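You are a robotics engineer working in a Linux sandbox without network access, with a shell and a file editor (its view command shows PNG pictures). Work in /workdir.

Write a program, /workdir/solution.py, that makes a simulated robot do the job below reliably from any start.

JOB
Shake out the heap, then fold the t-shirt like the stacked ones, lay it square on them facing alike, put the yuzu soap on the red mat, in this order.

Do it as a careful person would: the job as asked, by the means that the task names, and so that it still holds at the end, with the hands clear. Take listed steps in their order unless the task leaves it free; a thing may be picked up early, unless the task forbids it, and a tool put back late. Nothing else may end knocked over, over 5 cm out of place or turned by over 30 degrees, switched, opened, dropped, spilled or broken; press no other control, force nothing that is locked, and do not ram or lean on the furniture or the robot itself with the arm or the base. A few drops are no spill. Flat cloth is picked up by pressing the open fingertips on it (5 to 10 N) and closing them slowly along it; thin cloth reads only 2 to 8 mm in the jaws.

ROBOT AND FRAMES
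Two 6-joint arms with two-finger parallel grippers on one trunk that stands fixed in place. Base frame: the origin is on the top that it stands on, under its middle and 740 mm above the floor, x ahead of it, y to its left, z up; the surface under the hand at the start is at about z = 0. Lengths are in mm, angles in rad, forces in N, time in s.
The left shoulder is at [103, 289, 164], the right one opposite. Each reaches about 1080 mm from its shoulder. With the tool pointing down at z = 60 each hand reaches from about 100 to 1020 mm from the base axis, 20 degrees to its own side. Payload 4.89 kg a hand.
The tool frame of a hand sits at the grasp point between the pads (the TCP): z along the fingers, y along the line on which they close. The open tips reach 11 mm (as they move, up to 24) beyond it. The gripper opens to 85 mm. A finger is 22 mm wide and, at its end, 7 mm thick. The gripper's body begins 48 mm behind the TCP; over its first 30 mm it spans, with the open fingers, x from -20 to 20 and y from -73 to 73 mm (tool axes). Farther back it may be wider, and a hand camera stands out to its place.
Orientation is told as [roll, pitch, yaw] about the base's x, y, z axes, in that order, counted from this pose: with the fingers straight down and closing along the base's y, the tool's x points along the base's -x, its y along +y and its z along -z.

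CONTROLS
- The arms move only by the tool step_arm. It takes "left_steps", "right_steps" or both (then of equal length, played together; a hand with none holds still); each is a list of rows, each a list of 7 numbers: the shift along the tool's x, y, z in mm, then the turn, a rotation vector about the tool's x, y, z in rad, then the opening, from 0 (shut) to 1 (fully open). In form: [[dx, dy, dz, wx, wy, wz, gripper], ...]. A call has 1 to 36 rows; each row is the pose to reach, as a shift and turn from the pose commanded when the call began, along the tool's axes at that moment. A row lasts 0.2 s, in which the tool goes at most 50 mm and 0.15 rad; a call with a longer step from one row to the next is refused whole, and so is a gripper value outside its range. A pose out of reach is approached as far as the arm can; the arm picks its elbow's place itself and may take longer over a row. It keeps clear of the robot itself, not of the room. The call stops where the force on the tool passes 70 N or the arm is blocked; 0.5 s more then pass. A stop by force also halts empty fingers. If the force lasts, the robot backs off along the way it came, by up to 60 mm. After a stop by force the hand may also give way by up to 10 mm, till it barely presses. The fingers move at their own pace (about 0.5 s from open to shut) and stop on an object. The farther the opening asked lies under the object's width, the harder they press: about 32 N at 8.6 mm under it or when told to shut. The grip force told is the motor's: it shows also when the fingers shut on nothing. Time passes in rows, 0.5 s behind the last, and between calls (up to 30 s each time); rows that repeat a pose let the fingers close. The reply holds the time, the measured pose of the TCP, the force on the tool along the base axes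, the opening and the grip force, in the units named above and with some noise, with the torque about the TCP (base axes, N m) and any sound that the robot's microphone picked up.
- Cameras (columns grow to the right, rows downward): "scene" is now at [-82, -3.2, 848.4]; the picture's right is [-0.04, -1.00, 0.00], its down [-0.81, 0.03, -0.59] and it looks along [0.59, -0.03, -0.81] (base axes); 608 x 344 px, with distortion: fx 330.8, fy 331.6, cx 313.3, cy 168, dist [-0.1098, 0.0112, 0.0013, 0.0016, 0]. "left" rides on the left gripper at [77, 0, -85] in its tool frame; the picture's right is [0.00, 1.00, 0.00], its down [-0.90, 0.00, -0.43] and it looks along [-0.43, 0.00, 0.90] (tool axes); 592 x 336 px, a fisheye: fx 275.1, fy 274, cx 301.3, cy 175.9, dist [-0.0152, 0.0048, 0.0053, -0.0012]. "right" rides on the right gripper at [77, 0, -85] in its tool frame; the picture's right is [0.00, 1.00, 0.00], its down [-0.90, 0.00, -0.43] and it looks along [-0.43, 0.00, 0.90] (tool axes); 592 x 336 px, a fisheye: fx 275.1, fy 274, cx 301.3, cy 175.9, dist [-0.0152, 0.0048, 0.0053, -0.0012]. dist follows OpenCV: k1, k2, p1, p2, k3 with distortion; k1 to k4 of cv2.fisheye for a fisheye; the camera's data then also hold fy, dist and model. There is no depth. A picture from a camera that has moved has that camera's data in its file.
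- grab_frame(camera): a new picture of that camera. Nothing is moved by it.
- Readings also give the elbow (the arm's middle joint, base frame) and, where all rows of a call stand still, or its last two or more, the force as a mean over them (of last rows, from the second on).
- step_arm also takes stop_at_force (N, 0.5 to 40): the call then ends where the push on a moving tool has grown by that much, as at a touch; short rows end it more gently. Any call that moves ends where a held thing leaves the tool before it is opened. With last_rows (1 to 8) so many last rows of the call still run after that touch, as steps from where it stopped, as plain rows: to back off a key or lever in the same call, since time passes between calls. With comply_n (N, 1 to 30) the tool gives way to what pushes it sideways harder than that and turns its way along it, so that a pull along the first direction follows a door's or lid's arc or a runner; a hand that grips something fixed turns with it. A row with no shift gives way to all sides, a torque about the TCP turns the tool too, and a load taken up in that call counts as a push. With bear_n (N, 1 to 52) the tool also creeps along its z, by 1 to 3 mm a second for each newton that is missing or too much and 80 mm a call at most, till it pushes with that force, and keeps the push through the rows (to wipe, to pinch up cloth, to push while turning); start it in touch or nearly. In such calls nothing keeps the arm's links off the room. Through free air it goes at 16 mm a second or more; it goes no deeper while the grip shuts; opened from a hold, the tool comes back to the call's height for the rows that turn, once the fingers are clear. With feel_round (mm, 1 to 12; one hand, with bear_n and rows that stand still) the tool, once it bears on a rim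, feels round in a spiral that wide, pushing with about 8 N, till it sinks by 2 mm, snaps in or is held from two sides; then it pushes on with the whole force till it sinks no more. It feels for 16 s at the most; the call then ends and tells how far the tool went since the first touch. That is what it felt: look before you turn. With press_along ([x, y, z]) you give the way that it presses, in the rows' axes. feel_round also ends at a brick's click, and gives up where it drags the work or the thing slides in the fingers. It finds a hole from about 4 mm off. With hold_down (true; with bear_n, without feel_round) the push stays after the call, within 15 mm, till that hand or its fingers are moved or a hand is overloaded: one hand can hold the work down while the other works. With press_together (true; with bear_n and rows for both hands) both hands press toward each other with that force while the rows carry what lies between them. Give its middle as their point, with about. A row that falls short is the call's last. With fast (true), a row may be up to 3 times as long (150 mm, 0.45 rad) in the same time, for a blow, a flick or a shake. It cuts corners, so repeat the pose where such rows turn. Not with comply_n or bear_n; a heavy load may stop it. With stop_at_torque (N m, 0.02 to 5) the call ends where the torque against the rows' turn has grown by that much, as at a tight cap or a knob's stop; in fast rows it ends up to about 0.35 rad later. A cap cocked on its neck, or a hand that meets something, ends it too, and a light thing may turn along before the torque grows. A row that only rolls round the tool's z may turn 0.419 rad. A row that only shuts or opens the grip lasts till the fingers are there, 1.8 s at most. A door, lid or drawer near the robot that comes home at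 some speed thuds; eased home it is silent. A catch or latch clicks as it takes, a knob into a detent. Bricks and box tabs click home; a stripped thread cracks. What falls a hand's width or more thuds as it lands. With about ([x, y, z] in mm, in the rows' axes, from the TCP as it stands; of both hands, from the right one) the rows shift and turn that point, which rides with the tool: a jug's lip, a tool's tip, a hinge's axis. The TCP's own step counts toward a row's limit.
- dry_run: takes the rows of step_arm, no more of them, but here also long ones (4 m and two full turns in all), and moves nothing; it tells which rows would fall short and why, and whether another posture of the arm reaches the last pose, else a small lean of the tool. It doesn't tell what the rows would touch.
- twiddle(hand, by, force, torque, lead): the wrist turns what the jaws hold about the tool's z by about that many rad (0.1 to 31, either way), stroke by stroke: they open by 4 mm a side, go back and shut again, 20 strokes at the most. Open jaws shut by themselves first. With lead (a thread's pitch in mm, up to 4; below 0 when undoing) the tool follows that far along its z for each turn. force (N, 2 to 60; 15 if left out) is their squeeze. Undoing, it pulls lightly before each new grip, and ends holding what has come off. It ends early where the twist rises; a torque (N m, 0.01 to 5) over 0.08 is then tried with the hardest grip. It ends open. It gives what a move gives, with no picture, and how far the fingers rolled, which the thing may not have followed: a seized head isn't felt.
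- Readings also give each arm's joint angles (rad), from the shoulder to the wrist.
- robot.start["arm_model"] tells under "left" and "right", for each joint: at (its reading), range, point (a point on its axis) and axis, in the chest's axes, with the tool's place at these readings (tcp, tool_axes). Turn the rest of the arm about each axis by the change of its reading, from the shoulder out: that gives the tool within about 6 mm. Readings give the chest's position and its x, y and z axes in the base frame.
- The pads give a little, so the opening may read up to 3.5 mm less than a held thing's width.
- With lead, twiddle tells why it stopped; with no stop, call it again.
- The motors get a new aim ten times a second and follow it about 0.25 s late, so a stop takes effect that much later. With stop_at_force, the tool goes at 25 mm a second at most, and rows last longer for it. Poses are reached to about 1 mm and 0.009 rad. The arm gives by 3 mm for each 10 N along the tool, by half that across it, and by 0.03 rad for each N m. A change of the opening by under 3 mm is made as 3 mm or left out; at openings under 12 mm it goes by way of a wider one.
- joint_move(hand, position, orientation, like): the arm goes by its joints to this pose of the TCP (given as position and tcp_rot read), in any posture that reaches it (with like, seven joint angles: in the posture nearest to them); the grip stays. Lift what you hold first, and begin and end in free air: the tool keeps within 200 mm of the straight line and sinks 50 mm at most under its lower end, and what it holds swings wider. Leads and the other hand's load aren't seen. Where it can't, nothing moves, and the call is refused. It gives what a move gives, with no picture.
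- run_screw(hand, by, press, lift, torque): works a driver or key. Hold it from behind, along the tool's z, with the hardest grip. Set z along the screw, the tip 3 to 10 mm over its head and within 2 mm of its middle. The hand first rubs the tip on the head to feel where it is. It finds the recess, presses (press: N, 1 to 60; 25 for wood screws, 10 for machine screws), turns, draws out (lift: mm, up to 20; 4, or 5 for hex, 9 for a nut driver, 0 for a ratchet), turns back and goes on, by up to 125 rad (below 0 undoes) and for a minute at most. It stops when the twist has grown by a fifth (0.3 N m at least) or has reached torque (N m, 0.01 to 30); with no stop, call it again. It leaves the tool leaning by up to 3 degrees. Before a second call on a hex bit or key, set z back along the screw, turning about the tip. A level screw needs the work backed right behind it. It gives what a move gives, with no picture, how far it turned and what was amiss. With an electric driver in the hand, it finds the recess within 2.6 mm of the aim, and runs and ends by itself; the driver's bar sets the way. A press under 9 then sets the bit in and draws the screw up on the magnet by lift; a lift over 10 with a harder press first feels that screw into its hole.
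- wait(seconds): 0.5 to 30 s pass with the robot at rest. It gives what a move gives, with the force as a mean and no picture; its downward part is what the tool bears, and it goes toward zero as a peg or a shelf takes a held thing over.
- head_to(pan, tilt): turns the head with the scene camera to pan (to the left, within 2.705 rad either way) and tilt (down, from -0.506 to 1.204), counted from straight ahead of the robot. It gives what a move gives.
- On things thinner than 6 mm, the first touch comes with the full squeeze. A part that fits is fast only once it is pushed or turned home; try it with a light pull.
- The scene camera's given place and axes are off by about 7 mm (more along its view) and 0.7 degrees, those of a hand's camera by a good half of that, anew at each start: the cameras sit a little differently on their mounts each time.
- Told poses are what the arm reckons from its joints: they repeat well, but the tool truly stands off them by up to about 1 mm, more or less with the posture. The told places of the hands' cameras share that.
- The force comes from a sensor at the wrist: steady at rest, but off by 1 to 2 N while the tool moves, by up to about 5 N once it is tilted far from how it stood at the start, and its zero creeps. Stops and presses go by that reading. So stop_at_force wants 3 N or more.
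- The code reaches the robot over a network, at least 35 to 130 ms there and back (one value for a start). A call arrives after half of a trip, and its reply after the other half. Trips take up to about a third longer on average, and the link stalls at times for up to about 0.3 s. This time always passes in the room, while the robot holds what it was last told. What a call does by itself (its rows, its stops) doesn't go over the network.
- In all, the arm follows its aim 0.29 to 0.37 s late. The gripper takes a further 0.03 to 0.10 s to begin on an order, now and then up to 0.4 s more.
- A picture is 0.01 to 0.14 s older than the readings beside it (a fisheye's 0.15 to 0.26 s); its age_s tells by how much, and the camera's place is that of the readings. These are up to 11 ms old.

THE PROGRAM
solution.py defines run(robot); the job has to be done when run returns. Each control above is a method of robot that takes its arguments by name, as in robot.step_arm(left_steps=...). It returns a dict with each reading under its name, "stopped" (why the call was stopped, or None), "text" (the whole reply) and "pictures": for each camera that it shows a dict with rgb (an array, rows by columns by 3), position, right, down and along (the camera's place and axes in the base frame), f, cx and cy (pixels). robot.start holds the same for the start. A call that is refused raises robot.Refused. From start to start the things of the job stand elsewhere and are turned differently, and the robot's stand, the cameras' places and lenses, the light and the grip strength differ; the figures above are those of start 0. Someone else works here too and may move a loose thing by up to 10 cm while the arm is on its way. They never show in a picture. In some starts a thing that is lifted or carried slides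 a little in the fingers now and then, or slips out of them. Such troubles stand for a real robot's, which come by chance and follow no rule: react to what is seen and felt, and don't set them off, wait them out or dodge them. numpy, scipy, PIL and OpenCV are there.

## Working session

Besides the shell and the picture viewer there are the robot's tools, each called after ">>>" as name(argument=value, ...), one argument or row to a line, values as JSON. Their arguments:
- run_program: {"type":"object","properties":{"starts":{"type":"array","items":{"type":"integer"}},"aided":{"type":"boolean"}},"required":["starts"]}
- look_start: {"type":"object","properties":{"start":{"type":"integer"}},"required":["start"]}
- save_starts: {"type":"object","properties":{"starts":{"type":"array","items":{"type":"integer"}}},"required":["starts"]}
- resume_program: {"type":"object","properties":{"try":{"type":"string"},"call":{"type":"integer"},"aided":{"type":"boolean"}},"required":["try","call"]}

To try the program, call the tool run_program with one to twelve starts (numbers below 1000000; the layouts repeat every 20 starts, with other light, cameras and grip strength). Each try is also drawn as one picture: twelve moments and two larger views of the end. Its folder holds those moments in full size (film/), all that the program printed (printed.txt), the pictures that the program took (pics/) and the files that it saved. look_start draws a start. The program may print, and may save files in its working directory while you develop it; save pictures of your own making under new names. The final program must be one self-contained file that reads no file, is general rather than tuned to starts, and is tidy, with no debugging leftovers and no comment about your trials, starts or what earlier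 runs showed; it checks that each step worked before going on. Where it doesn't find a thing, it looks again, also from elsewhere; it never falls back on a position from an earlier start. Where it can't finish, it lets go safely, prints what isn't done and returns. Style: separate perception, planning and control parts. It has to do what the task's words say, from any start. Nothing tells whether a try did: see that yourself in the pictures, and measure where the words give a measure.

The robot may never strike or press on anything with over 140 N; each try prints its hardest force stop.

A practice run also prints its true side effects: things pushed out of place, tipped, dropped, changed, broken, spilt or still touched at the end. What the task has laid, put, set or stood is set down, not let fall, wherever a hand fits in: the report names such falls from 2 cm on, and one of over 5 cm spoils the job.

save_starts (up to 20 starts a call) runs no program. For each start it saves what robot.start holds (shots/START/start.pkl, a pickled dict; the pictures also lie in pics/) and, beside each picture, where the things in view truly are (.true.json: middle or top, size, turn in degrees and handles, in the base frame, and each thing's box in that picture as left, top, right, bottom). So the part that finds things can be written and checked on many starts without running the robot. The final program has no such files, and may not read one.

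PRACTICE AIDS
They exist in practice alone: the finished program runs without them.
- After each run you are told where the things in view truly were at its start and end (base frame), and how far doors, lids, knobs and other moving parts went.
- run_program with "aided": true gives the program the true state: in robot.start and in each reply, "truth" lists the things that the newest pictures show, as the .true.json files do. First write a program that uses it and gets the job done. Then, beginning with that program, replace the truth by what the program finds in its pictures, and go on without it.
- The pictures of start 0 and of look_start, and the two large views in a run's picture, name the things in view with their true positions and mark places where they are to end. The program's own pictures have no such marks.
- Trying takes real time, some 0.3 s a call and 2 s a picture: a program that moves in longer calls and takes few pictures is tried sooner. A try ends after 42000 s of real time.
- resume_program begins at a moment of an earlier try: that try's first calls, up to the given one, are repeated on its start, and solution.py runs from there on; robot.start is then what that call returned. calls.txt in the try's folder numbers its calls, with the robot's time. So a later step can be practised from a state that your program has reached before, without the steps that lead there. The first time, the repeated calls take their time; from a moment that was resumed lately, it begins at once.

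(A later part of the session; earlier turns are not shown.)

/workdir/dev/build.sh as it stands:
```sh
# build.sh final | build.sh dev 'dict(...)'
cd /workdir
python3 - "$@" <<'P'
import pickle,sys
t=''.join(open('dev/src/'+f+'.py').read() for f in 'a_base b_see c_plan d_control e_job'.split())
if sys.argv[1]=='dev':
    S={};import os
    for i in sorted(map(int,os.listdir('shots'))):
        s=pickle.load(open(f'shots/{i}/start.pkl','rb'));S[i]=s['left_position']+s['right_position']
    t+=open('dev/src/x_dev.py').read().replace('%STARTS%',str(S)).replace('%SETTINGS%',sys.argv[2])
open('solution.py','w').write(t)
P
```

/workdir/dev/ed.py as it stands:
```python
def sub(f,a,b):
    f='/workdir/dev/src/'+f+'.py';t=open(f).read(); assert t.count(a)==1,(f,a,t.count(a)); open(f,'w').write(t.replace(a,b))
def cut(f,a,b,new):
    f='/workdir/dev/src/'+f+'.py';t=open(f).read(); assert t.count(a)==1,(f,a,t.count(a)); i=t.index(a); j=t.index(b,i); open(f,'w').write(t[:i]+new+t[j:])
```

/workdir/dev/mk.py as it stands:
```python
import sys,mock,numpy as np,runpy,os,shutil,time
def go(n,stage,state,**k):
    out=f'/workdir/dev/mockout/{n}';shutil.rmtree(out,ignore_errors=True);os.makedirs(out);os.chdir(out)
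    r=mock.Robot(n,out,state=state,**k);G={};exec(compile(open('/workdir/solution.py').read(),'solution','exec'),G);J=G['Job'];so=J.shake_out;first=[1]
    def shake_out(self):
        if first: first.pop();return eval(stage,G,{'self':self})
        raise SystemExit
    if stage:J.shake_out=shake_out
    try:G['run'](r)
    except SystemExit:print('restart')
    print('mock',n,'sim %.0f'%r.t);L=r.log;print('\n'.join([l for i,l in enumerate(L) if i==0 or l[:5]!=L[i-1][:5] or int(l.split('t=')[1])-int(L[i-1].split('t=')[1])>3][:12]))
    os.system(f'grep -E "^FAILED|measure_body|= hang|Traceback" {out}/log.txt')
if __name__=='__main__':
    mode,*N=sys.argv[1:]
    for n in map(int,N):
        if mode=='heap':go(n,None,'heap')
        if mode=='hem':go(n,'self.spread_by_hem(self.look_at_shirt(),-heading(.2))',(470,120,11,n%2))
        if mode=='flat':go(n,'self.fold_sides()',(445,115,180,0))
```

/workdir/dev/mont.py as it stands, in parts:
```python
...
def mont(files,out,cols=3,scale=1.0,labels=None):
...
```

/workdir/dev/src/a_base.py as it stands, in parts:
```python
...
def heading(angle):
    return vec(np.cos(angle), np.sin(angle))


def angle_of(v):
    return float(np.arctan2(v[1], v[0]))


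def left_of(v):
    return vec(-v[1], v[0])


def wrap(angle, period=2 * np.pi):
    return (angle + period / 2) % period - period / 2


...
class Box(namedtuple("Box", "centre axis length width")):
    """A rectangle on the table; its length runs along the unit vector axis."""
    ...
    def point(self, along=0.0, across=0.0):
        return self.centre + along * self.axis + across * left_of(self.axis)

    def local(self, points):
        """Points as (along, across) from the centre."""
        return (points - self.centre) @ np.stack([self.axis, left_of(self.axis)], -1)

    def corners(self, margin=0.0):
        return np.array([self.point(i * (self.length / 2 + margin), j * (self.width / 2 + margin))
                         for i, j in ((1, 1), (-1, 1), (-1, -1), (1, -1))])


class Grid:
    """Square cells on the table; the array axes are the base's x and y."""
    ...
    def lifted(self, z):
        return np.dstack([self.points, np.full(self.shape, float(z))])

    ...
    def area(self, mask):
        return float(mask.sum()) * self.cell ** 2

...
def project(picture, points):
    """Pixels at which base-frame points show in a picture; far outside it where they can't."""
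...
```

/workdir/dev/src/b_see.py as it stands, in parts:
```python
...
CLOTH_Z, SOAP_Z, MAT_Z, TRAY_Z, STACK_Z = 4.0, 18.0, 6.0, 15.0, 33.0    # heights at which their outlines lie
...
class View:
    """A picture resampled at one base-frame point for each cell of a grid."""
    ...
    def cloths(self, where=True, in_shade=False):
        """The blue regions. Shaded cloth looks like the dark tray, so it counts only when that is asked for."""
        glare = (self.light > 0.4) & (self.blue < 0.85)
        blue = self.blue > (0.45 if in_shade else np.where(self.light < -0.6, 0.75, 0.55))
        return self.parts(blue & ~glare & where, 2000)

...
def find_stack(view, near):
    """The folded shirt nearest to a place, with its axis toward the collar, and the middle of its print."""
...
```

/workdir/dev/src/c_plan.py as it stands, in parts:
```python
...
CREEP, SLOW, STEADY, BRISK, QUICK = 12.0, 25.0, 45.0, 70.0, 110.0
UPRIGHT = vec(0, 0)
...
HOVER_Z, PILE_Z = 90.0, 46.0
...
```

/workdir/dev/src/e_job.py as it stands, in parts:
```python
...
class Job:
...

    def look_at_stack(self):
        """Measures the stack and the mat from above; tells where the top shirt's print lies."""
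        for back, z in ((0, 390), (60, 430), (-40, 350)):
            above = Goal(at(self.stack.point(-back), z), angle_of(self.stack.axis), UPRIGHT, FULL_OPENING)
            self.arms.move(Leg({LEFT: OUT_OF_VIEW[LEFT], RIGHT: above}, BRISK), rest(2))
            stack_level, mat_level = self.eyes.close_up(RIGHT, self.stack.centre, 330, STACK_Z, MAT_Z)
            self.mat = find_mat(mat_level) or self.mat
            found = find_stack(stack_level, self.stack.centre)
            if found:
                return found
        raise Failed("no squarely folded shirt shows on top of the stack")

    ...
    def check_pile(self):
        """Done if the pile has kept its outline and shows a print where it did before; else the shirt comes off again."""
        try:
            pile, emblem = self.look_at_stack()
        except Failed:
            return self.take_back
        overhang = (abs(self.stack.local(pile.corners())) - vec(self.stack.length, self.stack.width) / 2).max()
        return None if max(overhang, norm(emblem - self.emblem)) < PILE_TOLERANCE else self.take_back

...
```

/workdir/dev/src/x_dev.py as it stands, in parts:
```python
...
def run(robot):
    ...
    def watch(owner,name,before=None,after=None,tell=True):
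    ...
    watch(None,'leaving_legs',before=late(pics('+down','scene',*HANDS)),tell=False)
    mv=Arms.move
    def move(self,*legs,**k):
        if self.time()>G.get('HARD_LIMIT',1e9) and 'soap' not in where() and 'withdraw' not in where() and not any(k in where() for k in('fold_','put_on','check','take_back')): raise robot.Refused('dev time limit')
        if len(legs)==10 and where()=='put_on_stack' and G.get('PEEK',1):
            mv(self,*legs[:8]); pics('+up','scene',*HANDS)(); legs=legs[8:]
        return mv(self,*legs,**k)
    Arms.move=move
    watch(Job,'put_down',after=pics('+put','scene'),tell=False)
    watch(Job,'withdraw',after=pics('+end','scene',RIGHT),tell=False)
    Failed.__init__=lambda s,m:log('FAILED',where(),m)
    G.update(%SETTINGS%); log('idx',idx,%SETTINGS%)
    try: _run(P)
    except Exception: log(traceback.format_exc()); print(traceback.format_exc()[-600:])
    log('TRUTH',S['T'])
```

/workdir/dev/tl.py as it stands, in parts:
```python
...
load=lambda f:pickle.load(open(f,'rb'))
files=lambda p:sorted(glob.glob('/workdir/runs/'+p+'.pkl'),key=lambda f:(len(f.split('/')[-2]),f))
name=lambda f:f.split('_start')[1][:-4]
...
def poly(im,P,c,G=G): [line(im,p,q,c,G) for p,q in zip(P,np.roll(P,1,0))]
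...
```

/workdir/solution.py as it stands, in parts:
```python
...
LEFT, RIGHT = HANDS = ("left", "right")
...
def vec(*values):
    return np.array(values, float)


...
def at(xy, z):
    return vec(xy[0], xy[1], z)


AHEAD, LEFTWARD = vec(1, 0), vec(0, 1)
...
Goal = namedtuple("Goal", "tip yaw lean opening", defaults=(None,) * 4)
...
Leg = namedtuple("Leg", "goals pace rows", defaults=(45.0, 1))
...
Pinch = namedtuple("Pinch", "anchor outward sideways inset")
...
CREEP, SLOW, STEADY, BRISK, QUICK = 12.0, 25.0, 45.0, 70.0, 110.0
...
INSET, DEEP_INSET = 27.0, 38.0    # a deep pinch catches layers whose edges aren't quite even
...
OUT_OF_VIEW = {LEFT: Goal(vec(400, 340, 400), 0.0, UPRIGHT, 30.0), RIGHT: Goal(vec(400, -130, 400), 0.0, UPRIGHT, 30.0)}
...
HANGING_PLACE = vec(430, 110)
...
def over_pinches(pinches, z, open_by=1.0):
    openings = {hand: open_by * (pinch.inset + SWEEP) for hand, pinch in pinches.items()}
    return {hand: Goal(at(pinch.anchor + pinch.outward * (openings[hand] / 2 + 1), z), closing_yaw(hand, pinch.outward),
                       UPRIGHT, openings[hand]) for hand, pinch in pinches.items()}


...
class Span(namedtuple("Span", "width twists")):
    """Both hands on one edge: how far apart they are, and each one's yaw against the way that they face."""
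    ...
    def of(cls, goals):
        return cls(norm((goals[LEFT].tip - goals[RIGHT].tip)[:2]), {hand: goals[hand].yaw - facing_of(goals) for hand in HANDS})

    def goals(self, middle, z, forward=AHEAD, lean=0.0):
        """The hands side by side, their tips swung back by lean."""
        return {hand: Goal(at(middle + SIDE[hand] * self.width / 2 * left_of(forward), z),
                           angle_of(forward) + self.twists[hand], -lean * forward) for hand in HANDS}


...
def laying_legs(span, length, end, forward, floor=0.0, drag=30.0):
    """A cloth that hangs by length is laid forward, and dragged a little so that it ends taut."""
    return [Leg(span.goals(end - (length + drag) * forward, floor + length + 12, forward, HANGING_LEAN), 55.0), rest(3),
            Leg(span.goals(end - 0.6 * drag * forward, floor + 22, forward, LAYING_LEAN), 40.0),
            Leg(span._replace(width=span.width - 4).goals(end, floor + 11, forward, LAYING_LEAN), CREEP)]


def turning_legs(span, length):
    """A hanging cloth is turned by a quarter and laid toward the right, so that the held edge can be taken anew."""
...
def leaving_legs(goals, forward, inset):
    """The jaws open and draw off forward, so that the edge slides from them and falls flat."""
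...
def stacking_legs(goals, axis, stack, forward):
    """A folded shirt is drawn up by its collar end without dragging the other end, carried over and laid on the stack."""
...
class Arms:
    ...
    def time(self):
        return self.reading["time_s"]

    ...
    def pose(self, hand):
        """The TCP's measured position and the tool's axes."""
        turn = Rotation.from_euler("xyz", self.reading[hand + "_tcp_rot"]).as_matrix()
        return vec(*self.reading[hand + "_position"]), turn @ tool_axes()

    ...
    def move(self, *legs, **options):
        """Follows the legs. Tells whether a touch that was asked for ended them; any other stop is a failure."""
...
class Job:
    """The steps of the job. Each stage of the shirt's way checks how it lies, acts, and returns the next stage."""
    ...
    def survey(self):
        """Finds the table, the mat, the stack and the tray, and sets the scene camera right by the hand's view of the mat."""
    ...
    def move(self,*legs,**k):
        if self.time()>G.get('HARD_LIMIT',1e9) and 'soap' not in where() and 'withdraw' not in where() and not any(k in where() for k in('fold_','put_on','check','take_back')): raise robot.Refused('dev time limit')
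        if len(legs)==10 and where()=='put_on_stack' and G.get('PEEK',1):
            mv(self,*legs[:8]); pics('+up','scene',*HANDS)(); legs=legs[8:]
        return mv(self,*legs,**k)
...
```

View /workdir/dev/a.png

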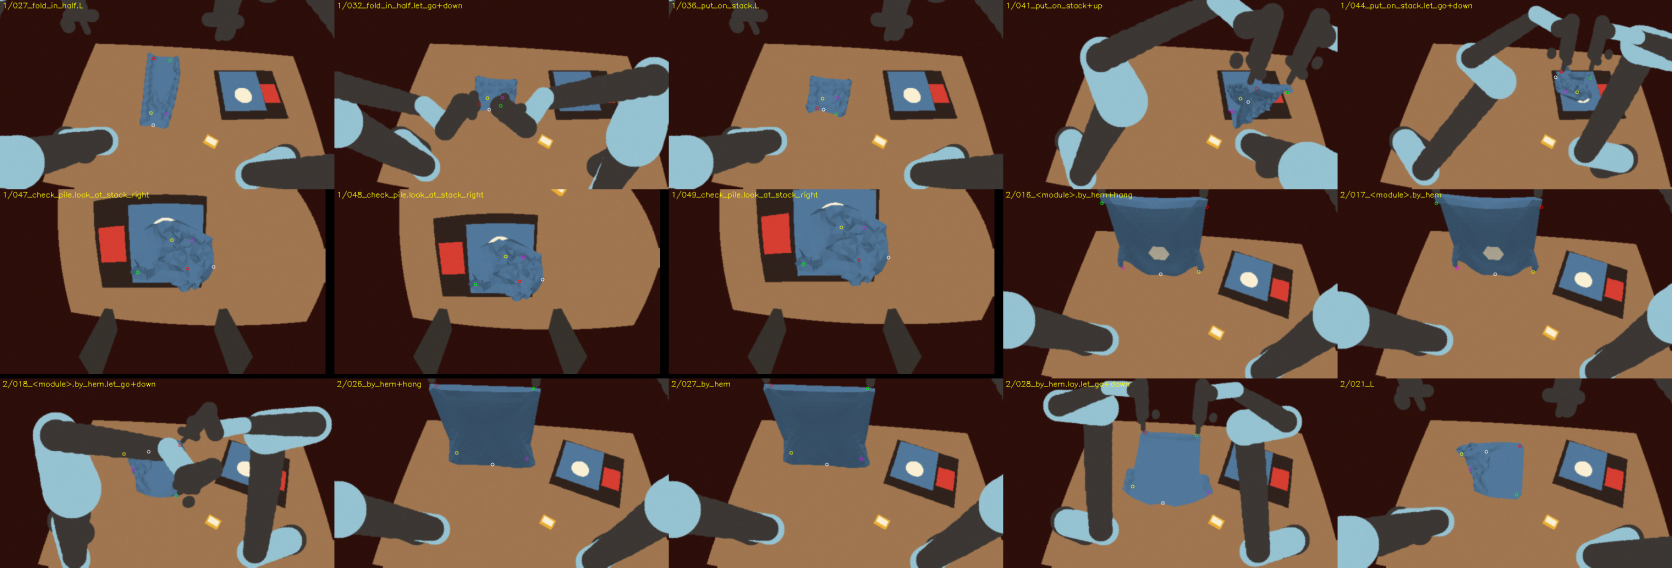

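```bash
cd /workdir/dev; sh build.sh final; cat > kintest.py <<'E'


def run(robot):
    job = Job(robot); A = job.arms
    job.survey()
    def go(tag, *legs):
        try:
            A.move(*legs); t=[l[:170] for l in A.reading['text'].split('\n') if 'short by' in l]
            print(tag, t or 'ok', round(A.time()), end=' | ')
        except Failed as e:
            print(tag, 'FAILED', e, [l[:170] for l in A.reading['text'].split('\n') if 'short by' in l], A.pose(LEFT)[0].round(), A.pose(RIGHT)[0].round())
    def up(legs, z=115): return [l._replace(goals={h: g._replace(tip=at(g.tip, max(g.tip[2], z))) for h, g in l.goals.items()}) for l in legs]
    A.move(Leg(OUT_OF_VIEW, QUICK))
    span = Span(330., {LEFT: -np.pi/2, RIGHT: np.pi/2})
    go('hang', Leg(span.goals(HANGING_PLACE, 489), BRISK))
    go('turn', *up(turning_legs(span, 463)))
    go('leave', *leaving_legs(A.aim, -LEFTWARD, INSET))
    go('out', Leg(OUT_OF_VIEW, QUICK))
    P = {LEFT: Pinch(vec(605, -5), -LEFTWARD, AHEAD, INSET), RIGHT: Pinch(vec(275, -5), -LEFTWARD, AHEAD, INSET)}
    go('over', Leg(over_pinches(P, 170), QUICK), Leg(over_pinches(P, 100), BRISK))
    s2 = Span.of(A.aim)
    go('hang2', Leg(s2.goals(HANGING_PLACE, 489), BRISK))
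    go('lay2', *up(laying_legs(s2, 463, vec(660, 85), AHEAD)))
    s3 = Span(148., span.twists)
    go('drag', Leg(s3.goals(vec(760, 85), 115), BRISK), Leg(s3.goals(vec(760, 160), 115), BRISK), Leg(s3.goals(vec(330, 160), 115, AHEAD, -.45), BRISK),
       Leg(s3.goals(vec(270, 160), 115, AHEAD, -.3), BRISK), Leg(s3.goals(vec(270, 85), 115, AHEAD, -.3), BRISK), Leg(s3.goals(vec(340, 85), 115, AHEAD, -.3), BRISK))
    low = {h: g._replace(tip=at(g.tip, 3), opening=0.) for h, g in A.aim.items()}
    go('shut', Leg({h: Goal(opening=8.) for h in HANDS}))
    L = stacking_legs(low, -AHEAD, job.stack, job.stack.axis)
    go('stack', *up(L[:5]), *L[5:])
    go('leave', *leaving_legs(A.aim, job.stack.axis, DEEP_INSET))
E
cat kintest.py >> ../solution.py
```

```text
(no output)
```

>>> run_program(
  starts=[0,1,2,3,4,6,7,8,9,13,14,15],
  aided=true,
)

```text
start 0: the program ran to its end; ended at 46 s after 19 calls; force stops 0; side effects: none; picture: runs/012_start0/film.png
truly, at the start (base frame, mm): blue t-shirt middle [463.0, 106.0, 37.0], its own corners (two of the hem, then the upper outer ends) [[469.0, 179.0, 3.0], [484.0, 94.0, 20.0], [361.0, 94.0, 1.0], [541.0, 158.0, 1.0]], the middle of its top edge [412.0, 15.0, 3.0], 16% lying open; yuzu soap middle [684.0, 380.0, 12.0], turned -116.0 degrees; red mat top [531.0, -524.0, 6.0], turned -71.0 degrees
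truly, at the end (base frame, mm): blue t-shirt middle [454.0, 107.0, 34.0], its own corners (two of the hem, then the upper outer ends) [[469.0, 180.0, 2.0], [483.0, 93.0, 22.0], [361.0, 94.0, 1.0], [541.0, 158.0, 1.0]], the middle of its top edge [412.0, 15.0, 2.0], 17% lying open; yuzu soap middle [684.0, 380.0, 12.0], turned -116.0 degrees; red mat top [531.0, -524.0, 6.0], turned -71.0 degrees; folded blue t-shirt middle [465.0, -356.0, 36.0], turned -70.0 degrees; folded blue t-shirt middle [478.0, -357.0, 15.0], turned -72.0 degrees; black guest tray middle [491.0, -408.0, 10.0], turned -71.0 degrees
hang ok 9 | turn ok 13 | leave ok 16 | out ok 18 | over ok 20 | hang2 ok 23 | lay2 ok 28 | drag ok 35 | shut ok 36 | stack ok 44 | leave ok 46 |

start 1: the program ran to its end; ended at 45 s after 19 calls; force stops 0; side effects: none; picture: runs/012_start1/film.png
truly, at the start (base frame, mm): blue t-shirt middle [423.0, 113.0, 35.0], its own corners (two of the hem, then the upper outer ends) [[361.0, 92.0, 1.0], [415.0, 136.0, 1.0], [527.0, 96.0, 2.0], [444.0, 73.0, 1.0]], the middle of its top edge [437.0, 91.0, 77.0], 17% lying open; yuzu soap middle [659.0, 415.0, 12.0], turned -69.0 degrees; red mat top [458.0, -517.0, 6.0], turned -85.0 degrees; folded blue t-shirt middle [434.0, -338.0, 36.0], turned -83.0 degrees; folded blue t-shirt middle [448.0, -338.0, 15.0], turned -86.0 degrees; black guest tray middle [446.0, -394.0, 10.0], turned -85.0 degrees
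truly, at the end (base frame, mm): blue t-shirt middle [423.0, 113.0, 35.0], its own corners (two of the hem, then the upper outer ends) [[361.0, 92.0, 1.0], [415.0, 136.0, 1.0], [527.0, 96.0, 2.0], [444.0, 73.0, 1.0]], the middle of its top edge [437.0, 91.0, 77.0], 17% lying open; yuzu soap middle [659.0, 415.0, 12.0], turned -69.0 degrees; red mat top [458.0, -517.0, 6.0], turned -85.0 degrees; folded blue t-shirt middle [434.0, -338.0, 36.0], turned -83.0 degrees; folded blue t-shirt middle [448.0, -338.0, 15.0], turned -86.0 degrees; black guest tray middle [446.0, -394.0, 10.0], turned -85.0 degrees
hang ok 9 | turn ok 13 | leave ok 15 | out ok 18 | over ok 20 | hang2 ok 22 | lay2 ok 28 | drag ok 34 | shut ok 36 | stack ok 43 | leave ok 45 |

start 2: the program ran to its end; ended at 47 s after 19 calls; force stops 0; side effects: none; picture: runs/012_start2/film.png
truly, at the start (base frame, mm): blue t-shirt middle [440.0, 164.0, 37.0], its own corners (two of the hem, then the upper outer ends) [[442.0, 237.0, 3.0], [462.0, 152.0, 20.0], [340.0, 145.0, 1.0], [516.0, 220.0, 1.0]], the middle of its top edge [395.0, 70.0, 3.0], 16% lying open; yuzu soap middle [656.0, 444.0, 12.0], turned -86.0 degrees; red mat top [416.0, -522.0, 6.0], turned -108.0 degrees; folded blue t-shirt middle [465.0, -348.0, 36.0], turned -107.0 degrees; folded blue t-shirt middle [472.0, -358.0, 15.0], turned -109.0 degrees
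truly, at the end (base frame, mm): blue t-shirt middle [442.0, 163.0, 36.0], its own corners (two of the hem, then the upper outer ends) [[442.0, 237.0, 3.0], [462.0, 152.0, 20.0], [340.0, 145.0, 1.0], [516.0, 220.0, 1.0]], the middle of its top edge [395.0, 70.0, 3.0], 16% lying open; yuzu soap middle [656.0, 444.0, 12.0], turned -86.0 degrees; red mat top [416.0, -522.0, 6.0], turned -108.0 degrees; folded blue t-shirt middle [465.0, -348.0, 36.0], turned -107.0 degrees; folded blue t-shirt middle [472.0, -358.0, 15.0], turned -109.0 degrees; black guest tray middle [454.0, -405.0, 10.0], turned -108.0 degrees
hang ok 9 | turn ok 14 | leave ok 16 | out ok 19 | over ok 21 | hang2 ok 23 | lay2 ok 29 | drag ok 35 | shut ok 37 | stack ok 44 | leave ok 47 |

start 3: the program ran to its end; ended at 50 s after 19 calls; force stops 0; side effects: none; picture: runs/012_start3/film.png
truly, at the start (base frame, mm): blue t-shirt middle [429.0, 141.0, 35.0], its own corners (two of the hem, then the upper outer ends) [[370.0, 113.0, 1.0], [419.0, 162.0, 1.0], [535.0, 134.0, 2.0], [455.0, 102.0, 1.0]], the middle of its top edge [445.0, 120.0, 77.0], 17% lying open; yuzu soap middle [532.0, 392.0, 12.0], turned -115.0 degrees; red mat top [516.0, -540.0, 6.0], turned -86.0 degrees; folded blue t-shirt middle [496.0, -361.0, 36.0], turned -85.0 degrees; folded blue t-shirt middle [508.0, -366.0, 15.0], turned -87.0 degrees; black guest tray middle [507.0, -417.0, 10.0], turned -86.0 degrees
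truly, at the end (base frame, mm): blue t-shirt middle [429.0, 141.0, 35.0], its own corners (two of the hem, then the upper outer ends) [[370.0, 113.0, 1.0], [419.0, 162.0, 1.0], [535.0, 134.0, 2.0], [455.0, 102.0, 1.0]], the middle of its top edge [445.0, 120.0, 77.0], 17% lying open; yuzu soap middle [532.0, 392.0, 12.0], turned -115.0 degrees; red mat top [516.0, -540.0, 6.0], turned -86.0 degrees; folded blue t-shirt middle [496.0, -361.0, 36.0], turned -85.0 degrees; folded blue t-shirt middle [508.0, -366.0, 15.0], turned -87.0 degrees; black guest tray middle [507.0, -417.0, 10.0], turned -86.0 degrees
hang ok 9 | turn ok 14 | leave ok 17 | out ok 20 | over ok 23 | hang2 ok 25 | lay2 ok 32 | drag ok 39 | shut ok 40 | stack ok 48 | leave ok 50 |

start 4: the program ran to its end; ended at 48 s after 19 calls; force stops 0; side effects: none; picture: runs/012_start4/film.png
truly, at the start (base frame, mm): blue t-shirt middle [479.0, 107.0, 37.0], its own corners (two of the hem, then the upper outer ends) [[490.0, 180.0, 3.0], [499.0, 93.0, 20.0], [377.0, 102.0, 1.0], [561.0, 154.0, 1.0]], the middle of its top edge [423.0, 20.0, 3.0], 16% lying open; yuzu soap middle [659.0, 296.0, 12.0], turned -72.0 degrees; red mat top [426.0, -498.0, 6.0], turned -112.0 degrees; folded blue t-shirt middle [486.0, -328.0, 36.0], turned -110.0 degrees; folded blue t-shirt middle [492.0, -342.0, 15.0], turned -113.0 degrees
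truly, at the end (base frame, mm): blue t-shirt middle [470.0, 108.0, 34.0], its own corners (two of the hem, then the upper outer ends) [[490.0, 181.0, 2.0], [499.0, 93.0, 22.0], [377.0, 102.0, 1.0], [561.0, 154.0, 1.0]], the middle of its top edge [423.0, 20.0, 2.0], 17% lying open; yuzu soap middle [659.0, 296.0, 12.0], turned -72.0 degrees; red mat top [426.0, -498.0, 6.0], turned -112.0 degrees; folded blue t-shirt middle [486.0, -328.0, 36.0], turned -110.0 degrees; folded blue t-shirt middle [492.0, -342.0, 15.0], turned -113.0 degrees; black guest tray middle [471.0, -384.0, 10.0], turned -112.0 degrees
hang ok 11 | turn ok 15 | leave ok 18 | out ok 20 | over ok 22 | hang2 ok 25 | lay2 ok 30 | drag ok 37 | shut ok 38 | stack ok 46 | leave ok 48 |

start 6: the program ran to its end; ended at 48 s after 19 calls; force stops 0; side effects: none; picture: runs/012_start6/film.png
truly, at the start (base frame, mm): blue t-shirt middle [450.0, 167.0, 35.0], its own corners (two of the hem, then the upper outer ends) [[509.0, 195.0, 1.0], [461.0, 146.0, 1.0], [345.0, 174.0, 2.0], [424.0, 206.0, 1.0]], the middle of its top edge [434.0, 188.0, 77.0], 17% lying open; yuzu soap middle [560.0, 326.0, 12.0], turned -123.0 degrees; red mat top [504.0, -557.0, 6.0], turned -96.0 degrees; folded blue t-shirt middle [517.0, -377.0, 36.0], turned -95.0 degrees; folded blue t-shirt middle [526.0, -392.0, 15.0], turned -98.0 degrees
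truly, at the end (base frame, mm): blue t-shirt middle [450.0, 167.0, 35.0], its own corners (two of the hem, then the upper outer ends) [[509.0, 195.0, 1.0], [461.0, 146.0, 1.0], [345.0, 174.0, 2.0], [424.0, 206.0, 1.0]], the middle of its top edge [434.0, 188.0, 77.0], 17% lying open; yuzu soap middle [560.0, 326.0, 12.0], turned -123.0 degrees; red mat top [504.0, -557.0, 6.0], turned -96.0 degrees; folded blue t-shirt middle [517.0, -377.0, 36.0], turned -95.0 degrees; folded blue t-shirt middle [526.0, -392.0, 15.0], turned -98.0 degrees; black guest tray middle [518.0, -435.0, 10.0], turned -96.0 degrees
hang ok 10 | turn ok 14 | leave ok 16 | out ok 19 | over ok 21 | hang2 ok 24 | lay2 ok 29 | drag ok 36 | shut ok 38 | stack ok 45 | leave ok 48 |

start 7: the program ran to its end; ended at 51 s after 19 calls; force stops 0; side effects: none; picture: runs/012_start7/film.png
truly, at the start (base frame, mm): blue t-shirt middle [450.0, 121.0, 35.0], its own corners (two of the hem, then the upper outer ends) [[512.0, 140.0, 1.0], [457.0, 98.0, 1.0], [346.0, 143.0, 2.0], [430.0, 163.0, 1.0]], the middle of its top edge [437.0, 144.0, 77.0], 17% lying open; yuzu soap middle [569.0, 341.0, 12.0], turned -132.0 degrees; red mat top [441.0, -550.0, 6.0], turned -81.0 degrees; folded blue t-shirt middle [406.0, -374.0, 36.0], turned -80.0 degrees; folded blue t-shirt middle [420.0, -373.0, 15.0], turned -82.0 degrees; black guest tray middle [422.0, -429.0, 10.0], turned -81.0 degrees
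truly, at the end (base frame, mm): blue t-shirt middle [450.0, 121.0, 35.0], its own corners (two of the hem, then the upper outer ends) [[512.0, 140.0, 1.0], [457.0, 98.0, 1.0], [346.0, 143.0, 2.0], [430.0, 163.0, 1.0]], the middle of its top edge [437.0, 144.0, 77.0], 17% lying open; yuzu soap middle [569.0, 341.0, 12.0], turned -132.0 degrees; red mat top [441.0, -550.0, 6.0], turned -81.0 degrees; folded blue t-shirt middle [406.0, -374.0, 36.0], turned -80.0 degrees; folded blue t-shirt middle [420.0, -373.0, 15.0], turned -82.0 degrees; black guest tray middle [422.0, -429.0, 10.0], turned -81.0 degrees
hang ok 11 | turn ok 16 | leave ok 19 | out ok 22 | over ok 24 | hang2 ok 27 | lay2 ok 32 | drag ok 39 | shut ok 40 | stack ok 48 | leave ok 51 |

start 8: the program ran to its end; ended at 47 s after 19 calls; force stops 0; side effects: none; picture: runs/012_start8/film.png
truly, at the start (base frame, mm): blue t-shirt middle [399.0, 155.0, 37.0], its own corners (two of the hem, then the upper outer ends) [[397.0, 82.0, 3.0], [377.0, 166.0, 20.0], [499.0, 174.0, 1.0], [324.0, 98.0, 1.0]], the middle of its top edge [444.0, 249.0, 3.0], 17% lying open; yuzu soap middle [619.0, 490.0, 12.0], turned -106.0 degrees; red mat top [544.0, -523.0, 6.0], turned -65.0 degrees; folded blue t-shirt middle [460.0, -364.0, 36.0], turned -63.0 degrees; folded blue t-shirt middle [473.0, -365.0, 15.0], turned -66.0 degrees
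truly, at the end (base frame, mm): blue t-shirt middle [406.0, 156.0, 34.0], its own corners (two of the hem, then the upper outer ends) [[397.0, 81.0, 2.0], [378.0, 167.0, 22.0], [499.0, 174.0, 1.0], [324.0, 98.0, 1.0]], the middle of its top edge [444.0, 249.0, 3.0], 17% lying open; yuzu soap middle [619.0, 490.0, 12.0], turned -106.0 degrees; red mat top [544.0, -523.0, 6.0], turned -65.0 degrees; folded blue t-shirt middle [460.0, -364.0, 36.0], turned -63.0 degrees; folded blue t-shirt middle [473.0, -365.0, 15.0], turned -66.0 degrees; black guest tray middle [491.0, -412.0, 10.0], turned -65.0 degrees
hang ok 9 | turn ok 13 | leave ok 16 | out ok 18 | over ok 21 | hang2 ok 24 | lay2 ok 29 | drag ok 36 | shut ok 36 | stack ok 44 | leave ok 47 |

start 9: the program ran to its end; ended at 47 s after 19 calls; force stops 0; side effects: none; picture: runs/012_start9/film.png
truly, at the start (base frame, mm): blue t-shirt middle [439.0, 120.0, 37.0], its own corners (two of the hem, then the upper outer ends) [[432.0, 47.0, 3.0], [418.0, 133.0, 20.0], [540.0, 131.0, 1.0], [360.0, 69.0, 1.0]], the middle of its top edge [491.0, 211.0, 3.0], 17% lying open; yuzu soap middle [579.0, 464.0, 12.0], turned -81.0 degrees; red mat top [427.0, -553.0, 6.0], turned -105.0 degrees
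truly, at the end (base frame, mm): blue t-shirt middle [437.0, 120.0, 35.0], its own corners (two of the hem, then the upper outer ends) [[432.0, 47.0, 3.0], [418.0, 133.0, 20.0], [540.0, 131.0, 1.0], [360.0, 69.0, 1.0]], the middle of its top edge [491.0, 211.0, 3.0], 17% lying open; yuzu soap middle [579.0, 464.0, 12.0], turned -81.0 degrees; red mat top [427.0, -553.0, 6.0], turned -105.0 degrees; folded blue t-shirt middle [466.0, -377.0, 36.0], turned -103.0 degrees; folded blue t-shirt middle [473.0, -393.0, 15.0], turned -106.0 degrees; black guest tray middle [458.0, -434.0, 10.0], turned -105.0 degrees
hang ok 9 | turn ok 14 | leave ok 16 | out ok 19 | over ok 21 | hang2 ok 23 | lay2 ok 29 | drag ok 35 | shut ok 37 | stack ok 45 | leave ok 47 |

start 13: the program ran to its end; ended at 49 s after 19 calls; force stops 0; side effects: none; picture: runs/012_start13/film.png
truly, at the start (base frame, mm): blue t-shirt middle [414.0, 176.0, 37.0], its own corners (two of the hem, then the upper outer ends) [[415.0, 250.0, 3.0], [437.0, 166.0, 20.0], [315.0, 156.0, 1.0], [488.0, 235.0, 1.0]], the middle of its top edge [372.0, 81.0, 3.0], 16% lying open; yuzu soap middle [529.0, 387.0, 12.0], turned -66.0 degrees; red mat top [456.0, -441.0, 6.0], turned -93.0 degrees; folded blue t-shirt middle [459.0, -261.0, 36.0], turned -92.0 degrees; folded blue t-shirt middle [469.0, -274.0, 15.0], turned -95.0 degrees; black guest tray middle [463.0, -319.0, 10.0], turned -93.0 degrees
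truly, at the end (base frame, mm): blue t-shirt middle [418.0, 175.0, 35.0], its own corners (two of the hem, then the upper outer ends) [[415.0, 250.0, 2.0], [437.0, 166.0, 19.0], [315.0, 156.0, 1.0], [488.0, 235.0, 1.0]], the middle of its top edge [372.0, 81.0, 3.0], 16% lying open; yuzu soap middle [529.0, 387.0, 12.0], turned -66.0 degrees; red mat top [456.0, -441.0, 6.0], turned -93.0 degrees; folded blue t-shirt middle [459.0, -261.0, 36.0], turned -92.0 degrees; folded blue t-shirt middle [469.0, -274.0, 15.0], turned -95.0 degrees; black guest tray middle [463.0, -319.0, 10.0], turned -93.0 degrees
hang ok 11 | turn ok 15 | leave ok 18 | out ok 20 | over ok 22 | hang2 ok 25 | lay2 ok 31 | drag ok 37 | shut ok 39 | stack ok 46 | leave ok 49 |

start 14: the program ran to its end; ended at 46 s after 19 calls; force stops 0; side effects: none; picture: runs/012_start14/film.png
truly, at the start (base frame, mm): blue t-shirt middle [446.0, 82.0, 35.0], its own corners (two of the hem, then the upper outer ends) [[508.0, 100.0, 1.0], [452.0, 59.0, 1.0], [343.0, 106.0, 2.0], [426.0, 124.0, 1.0]], the middle of its top edge [433.0, 105.0, 77.0], 17% lying open; yuzu soap middle [564.0, 404.0, 12.0], turned -82.0 degrees; red mat top [314.0, -619.0, 6.0], turned -115.0 degrees
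truly, at the end (base frame, mm): blue t-shirt middle [446.0, 82.0, 35.0], its own corners (two of the hem, then the upper outer ends) [[508.0, 100.0, 1.0], [452.0, 59.0, 1.0], [343.0, 106.0, 2.0], [426.0, 124.0, 1.0]], the middle of its top edge [433.0, 105.0, 77.0], 17% lying open; yuzu soap middle [564.0, 404.0, 12.0], turned -82.0 degrees; red mat top [314.0, -619.0, 6.0], turned -115.0 degrees; folded blue t-shirt middle [385.0, -454.0, 36.0], turned -114.0 degrees; folded blue t-shirt middle [390.0, -465.0, 15.0], turned -117.0 degrees; black guest tray middle [367.0, -508.0, 10.0], turned -115.0 degrees
hang ok 10 | turn ok 14 | leave ok 16 | out ok 19 | over ok 21 | hang2 ok 24 | lay2 ok 29 | drag ok 36 | shut ok 36 | stack ok 44 | leave ok 46 |

start 15: the program ran to its end; ended at 48 s after 19 calls; force stops 0; side effects: none; picture: runs/012_start15/film.png
truly, at the start (base frame, mm): blue t-shirt middle [436.0, 109.0, 35.0], its own corners (two of the hem, then the upper outer ends) [[375.0, 86.0, 1.0], [427.0, 132.0, 1.0], [541.0, 95.0, 2.0], [459.0, 69.0, 1.0]], the middle of its top edge [451.0, 87.0, 77.0], 17% lying open; yuzu soap middle [564.0, 309.0, 12.0], turned -111.0 degrees; red mat top [495.0, -503.0, 6.0], turned -96.0 degrees; folded blue t-shirt middle [506.0, -323.0, 36.0], turned -94.0 degrees; folded blue t-shirt middle [514.0, -334.0, 15.0], turned -97.0 degrees; black guest tray middle [507.0, -381.0, 10.0], turned -96.0 degrees
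truly, at the end (base frame, mm): blue t-shirt middle [436.0, 109.0, 35.0], its own corners (two of the hem, then the upper outer ends) [[375.0, 86.0, 1.0], [427.0, 132.0, 1.0], [541.0, 95.0, 2.0], [459.0, 69.0, 1.0]], the middle of its top edge [451.0, 87.0, 77.0], 17% lying open; yuzu soap middle [564.0, 309.0, 12.0], turned -111.0 degrees; red mat top [495.0, -503.0, 6.0], turned -96.0 degrees; folded blue t-shirt middle [506.0, -323.0, 36.0], turned -94.0 degrees; folded blue t-shirt middle [514.0, -334.0, 15.0], turned -97.0 degrees; black guest tray middle [507.0, -381.0, 10.0], turned -96.0 degrees
hang ok 11 | turn ok 16 | leave ok 18 | out ok 20 | over ok 22 | hang2 ok 25 | lay2 ok 30 | drag ok 37 | shut ok 38 | stack ok 46 | leave ok 48 |
```

```bash
cd /workdir/dev; cat > pile2.py <<'E'
"""pile2.py run out: plan views of the stack before and the pile after, with the true box of the top shirt"""
from tl import *
ims=[];labs=[]
for f in files(sys.argv[1]+'_start*/*check_pile.look_at_stack_right'):
    d=load(f);T=d['truth'];t=T.get('blue t-shirt');s=T.get('folded blue t-shirt3')
    S=Box(*d['stack']);B=Box(np.array(s['centre'][:2]),heading(np.radians(s['yaw']+90)),244,215) if s else Box(S.point(3,4),S.axis,244,215)
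    g=Grid(S.centre-330,S.centre+330,1.5);v=View(d['pic'],g,g.lifted(62),d['links2']);r=find_stack(v,S.centre)
    c=v.cloths()[0];L=B.local(g.points[c])
    print(name(f)[:8],'stack',B.local(S.centre),round(S.length),round(S.width),'pile along',np.percentile(L[:,0],[0,2,98,100]).round(),'across',np.percentile(L[:,1],[0,2,98,100]).round(),r and ('box',round(r[0].length),round(r[0].width),round(np.degrees(wrap(angle_of(r[0].axis)-angle_of(B.axis)))),'fill',round(g.area(c)/r[0].length/r[0].width,2),'print',B.local(r[1]).round().tolist()))
    if t and 'corners' in t: print('          corners seen',*[L[np.argmax(L@w)].round() for w in((1,1),(-1,1),(-1,-1),(1,-1))],'true',*[(lambda C:C[np.argmax(C@w)].round())(B.local(np.array(t['corners'])[:,:2])) for w in((1,1),(-1,1),(-1,-1),(1,-1))],'z',t['centre'][2],t['top_z'],'own',*B.local(np.array(t['own_corners']+[t['neck']])[:,:2]).round())
    G2=Grid((-165,-155),(165,155),1.);P=B.centre+G2.points[...,:1]*B.axis+G2.points[...,1:]*left_of(B.axis)
    px=project(d['pic'],np.dstack([P,np.full(G2.shape,62.)])).astype(np.float32);im=cv2.remap(d['pic']['rgb'],px[...,0],px[...,1],cv2.INTER_LINEAR)[::-1,::-1,::-1].copy()
    U=Box(vec(0,0),AHEAD,244,215);poly(im,U.corners(),(0,255,0),G2);poly(im,U.corners(15),(0,255,255),G2)
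    ims.append(im);labs.append(name(f)[:8])
mont(ims,sys.argv[2],5,1,labs)
E
python3 pile2.py 011 a.png
```

```text
21/d068_ stack [-1.8 -4.7] 239 218 pile along [-131. -123.  100.  121.] across [-119. -110.  113.  124.] ('box', 250, 242, -1, 'fill', np.float64(0.88), 'print', [-37.0, -8.0])
          corners seen [95. 91.] [-111.  116.] [-125. -113.] [  99. -115.] true [101.  96.] [-107.  120.] [-125. -112.] [  94. -110.] z 59.0 85.0 own [95. 39.] [ 78. -58.] [-18. -53.] [-50.  78.] [107. -12.]
22/d069_ stack [-3.1 -7. ] 239 217 pile along [-133. -127.  102.  118.] across [-135. -122.  104.  113.] ('box', 251, 247, 1, 'fill', np.float64(0.9), 'print', [-40.0, -10.0])
          corners seen [93. 93.] [-127.  104.] [-127. -126.] [ 100. -114.] true [ 93. 103.] [-125.  110.] [-126. -126.] [  96. -106.] z 57.0 78.0 own [93. 42.] [ 86. -55.] [-35.   1.] [-27.   0.] [110. -12.]
23/d068_ stack [-1. -5.] 239 218 pile along [-131. -123.  108.  127.] across [-129. -119.  101.  108.] ('box', 258, 236, 2, 'fill', np.float64(0.9), 'print', [-37.0, -6.0])
          corners seen [97. 96.] [-126.   99.] [-120. -124.] [ 101. -107.] true [ 91. 107.] [-123.   98.] [-119. -117.] [ 100. -107.] z 59.0 84.0 own [108.  49.] [ 92. -56.] [-56. -41.] [-29. -19.] [113.   2.]
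25/d077_ stack [ 1.9 -5.9] 239 217 pile along [-124. -115.  112.  129.] across [-137. -126.   94.  101.] ('box', 250, 238, 1, 'fill', np.float64(0.9), 'print', [-17.0, -1.0])
          corners seen [111.  95.] [-122.   93.] [-103. -127.] [ 108. -115.] true [107.  98.] [-122.   96.] [-106. -120.] [ 103. -111.] z 58.0 85.0 own [82. 42.] [106. -66.] [-10. -24.] [  5. -35.] [116.  11.]
27/d070_ stack [ 0.8 -3.6] 239 217 pile along [-121. -113.  113.  131.] across [-123. -115.  116.  128.] ('box', 250, 247, -4, 'fill', np.float64(0.91), 'print', [-28.0, -2.0])
          corners seen [112.  99.] [-109.  118.] [-114. -111.] [ 100. -114.] true [112. 104.] [-111.  120.] [-117. -104.] [  92. -112.] z 58.0 86.0 own [110.  44.] [100. -56.] [ 4. 10.] [-41.  34.] [118.  -0.]
28/d076_ stack [-0.9 -1.7] 238 217 pile along [-136. -129.   99.  109.] across [-134. -121.  103.  113.] ('box', 245, 242, 3, 'fill', np.float64(0.92), 'print', [-57.0, -19.0])
          corners seen [ 91. 100.] [-132.   92.] [-118. -129.] [104. -97.] true [ 88. 102.] [-133.   94.] [-115. -129.] [105. -96.] z 58.0 86.0 own [92. 43.] [100. -40.] [-65. -18.] [-47.  13.] [ 97. -20.]
30/d069_ stack [-1.  -3.5] 238 216 pile along [-122. -116.  107.  127.] across [-115. -107.  120.  132.] ('box', 249, 247, 0, 'fill', np.float64(0.88), 'print', [-34.0, -0.0])
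          corners seen [ 98. 102.] [-109.  121.] [-120. -107.] [  99. -109.] true [104. 100.] [-111.  120.] [-119. -106.] [  99. -104.] z 58.0 80.0 own [93. 39.] [ 93. -39.] [-14. -12.] [-27.  25.] [116.  -6.]
31/d069_ stack [-4.  -4.3] 239 217 pile along [-132. -125.   98.  113.] across [-119. -110.  115.  124.] None
          corners seen [103. 106.] [-117.  118.] [-125. -111.] [ 95. -99.] true [109. 107.] [-115.  127.] [-119. -116.] [  98. -100.] z 59.0 88.0 own [101.  63.] [ 85. -63.] [-43.  10.] [-60.  71.] [107.  -7.]
31/d070_ stack [-4.  -4.3] 239 217 pile along [-134. -126.   97.  114.] across [-119. -111.  115.  124.] ('box', 248, 243, 1, 'fill', np.float64(0.9), 'print', [-55.0, -1.0])
          corners seen [103. 105.] [-118.  118.] [-125. -116.] [  93. -101.] true [109. 107.] [-115.  127.] [-119. -116.] [  98. -100.] z 59.0 88.0 own [101.  63.] [ 85. -63.] [-43.  10.] [-60.  71.] [107.  -7.]
```

```bash
cd /workdir/dev; python3 - <<'E'
from ed import *
sub('e_job','''def look_at_stack(self):
        """Measures the stack and the mat from above; tells where the top shirt's print lies."""''','''def look_at_stack(self, height=STACK_Z):
        """Measures the mat and the stack, whose outline lies at that height, and finds the top shirt's print."""''')
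sub('e_job','330, STACK_Z, MAT_Z)','330, height, MAT_Z)')
sub('e_job','pile, emblem = self.look_at_stack()','pile, emblem = self.look_at_stack(PILE_Z + 16)')
sub('x_dev',"    watch(Job,'put_down'","""    def pat():
        J=S['job'];s=J.stack
        J.arms.move(*[Leg({RIGHT:Goal(at(s.point(a,c),PILE_Z+z),angle_of(s.axis),UPRIGHT,75.)},STEADY,2) for a,c in((-95,45),(-95,-45),(-30,-45),(-30,45),(40,45),(40,-45)) for z in(55,11,11,55)])
        J.look_at_stack(62)
    if G.get('PAT',1): watch(Job,'check_pile',after=pat,tell=False)
    watch(Job,'put_down'""")
sub('e_job','''        try:
            pile, emblem = self.look_at_stack(PILE_Z + 16)
        except Failed:
            return self.take_back''','''        try:
            pile, emblem = self.look_at_stack(PILE_Z + 16)
        except Failed:
            return self.take_back''')
E
sh build.sh dev 'dict(FOLD_TOLERANCE=100,PILE_TOLERANCE=100)'; python3 mk.py flat 13; sh build.sh dev 'dict(HARD_LIMIT=250,TIME_LIMIT=150,PILE_TOLERANCE=60,FOLD_TOLERANCE=55,RISE=(0.6,0.8)[idx%2],FOLD_BULGE=(22,30)[idx//2%2],HEM_INSET=(38.,38.,30.)[idx%3])'
```

```text
= measure_body (([445.07 114.61] [-1. -0.] 465.03 350.00) 2.50)
= measure_body (([445.99  98.47] [-1.   -0.01] 462.74 200.01) 45.02)
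= measure_body (([386.42 102.53] [-1.   -0.02] 248.32 210.12) 17.56)
mock 13 sim 131
CLEARANCE 3 {'left': [578.0, -192.0, 82.0], 'right': [563.0, -347.0, 82.0]} t=91
```

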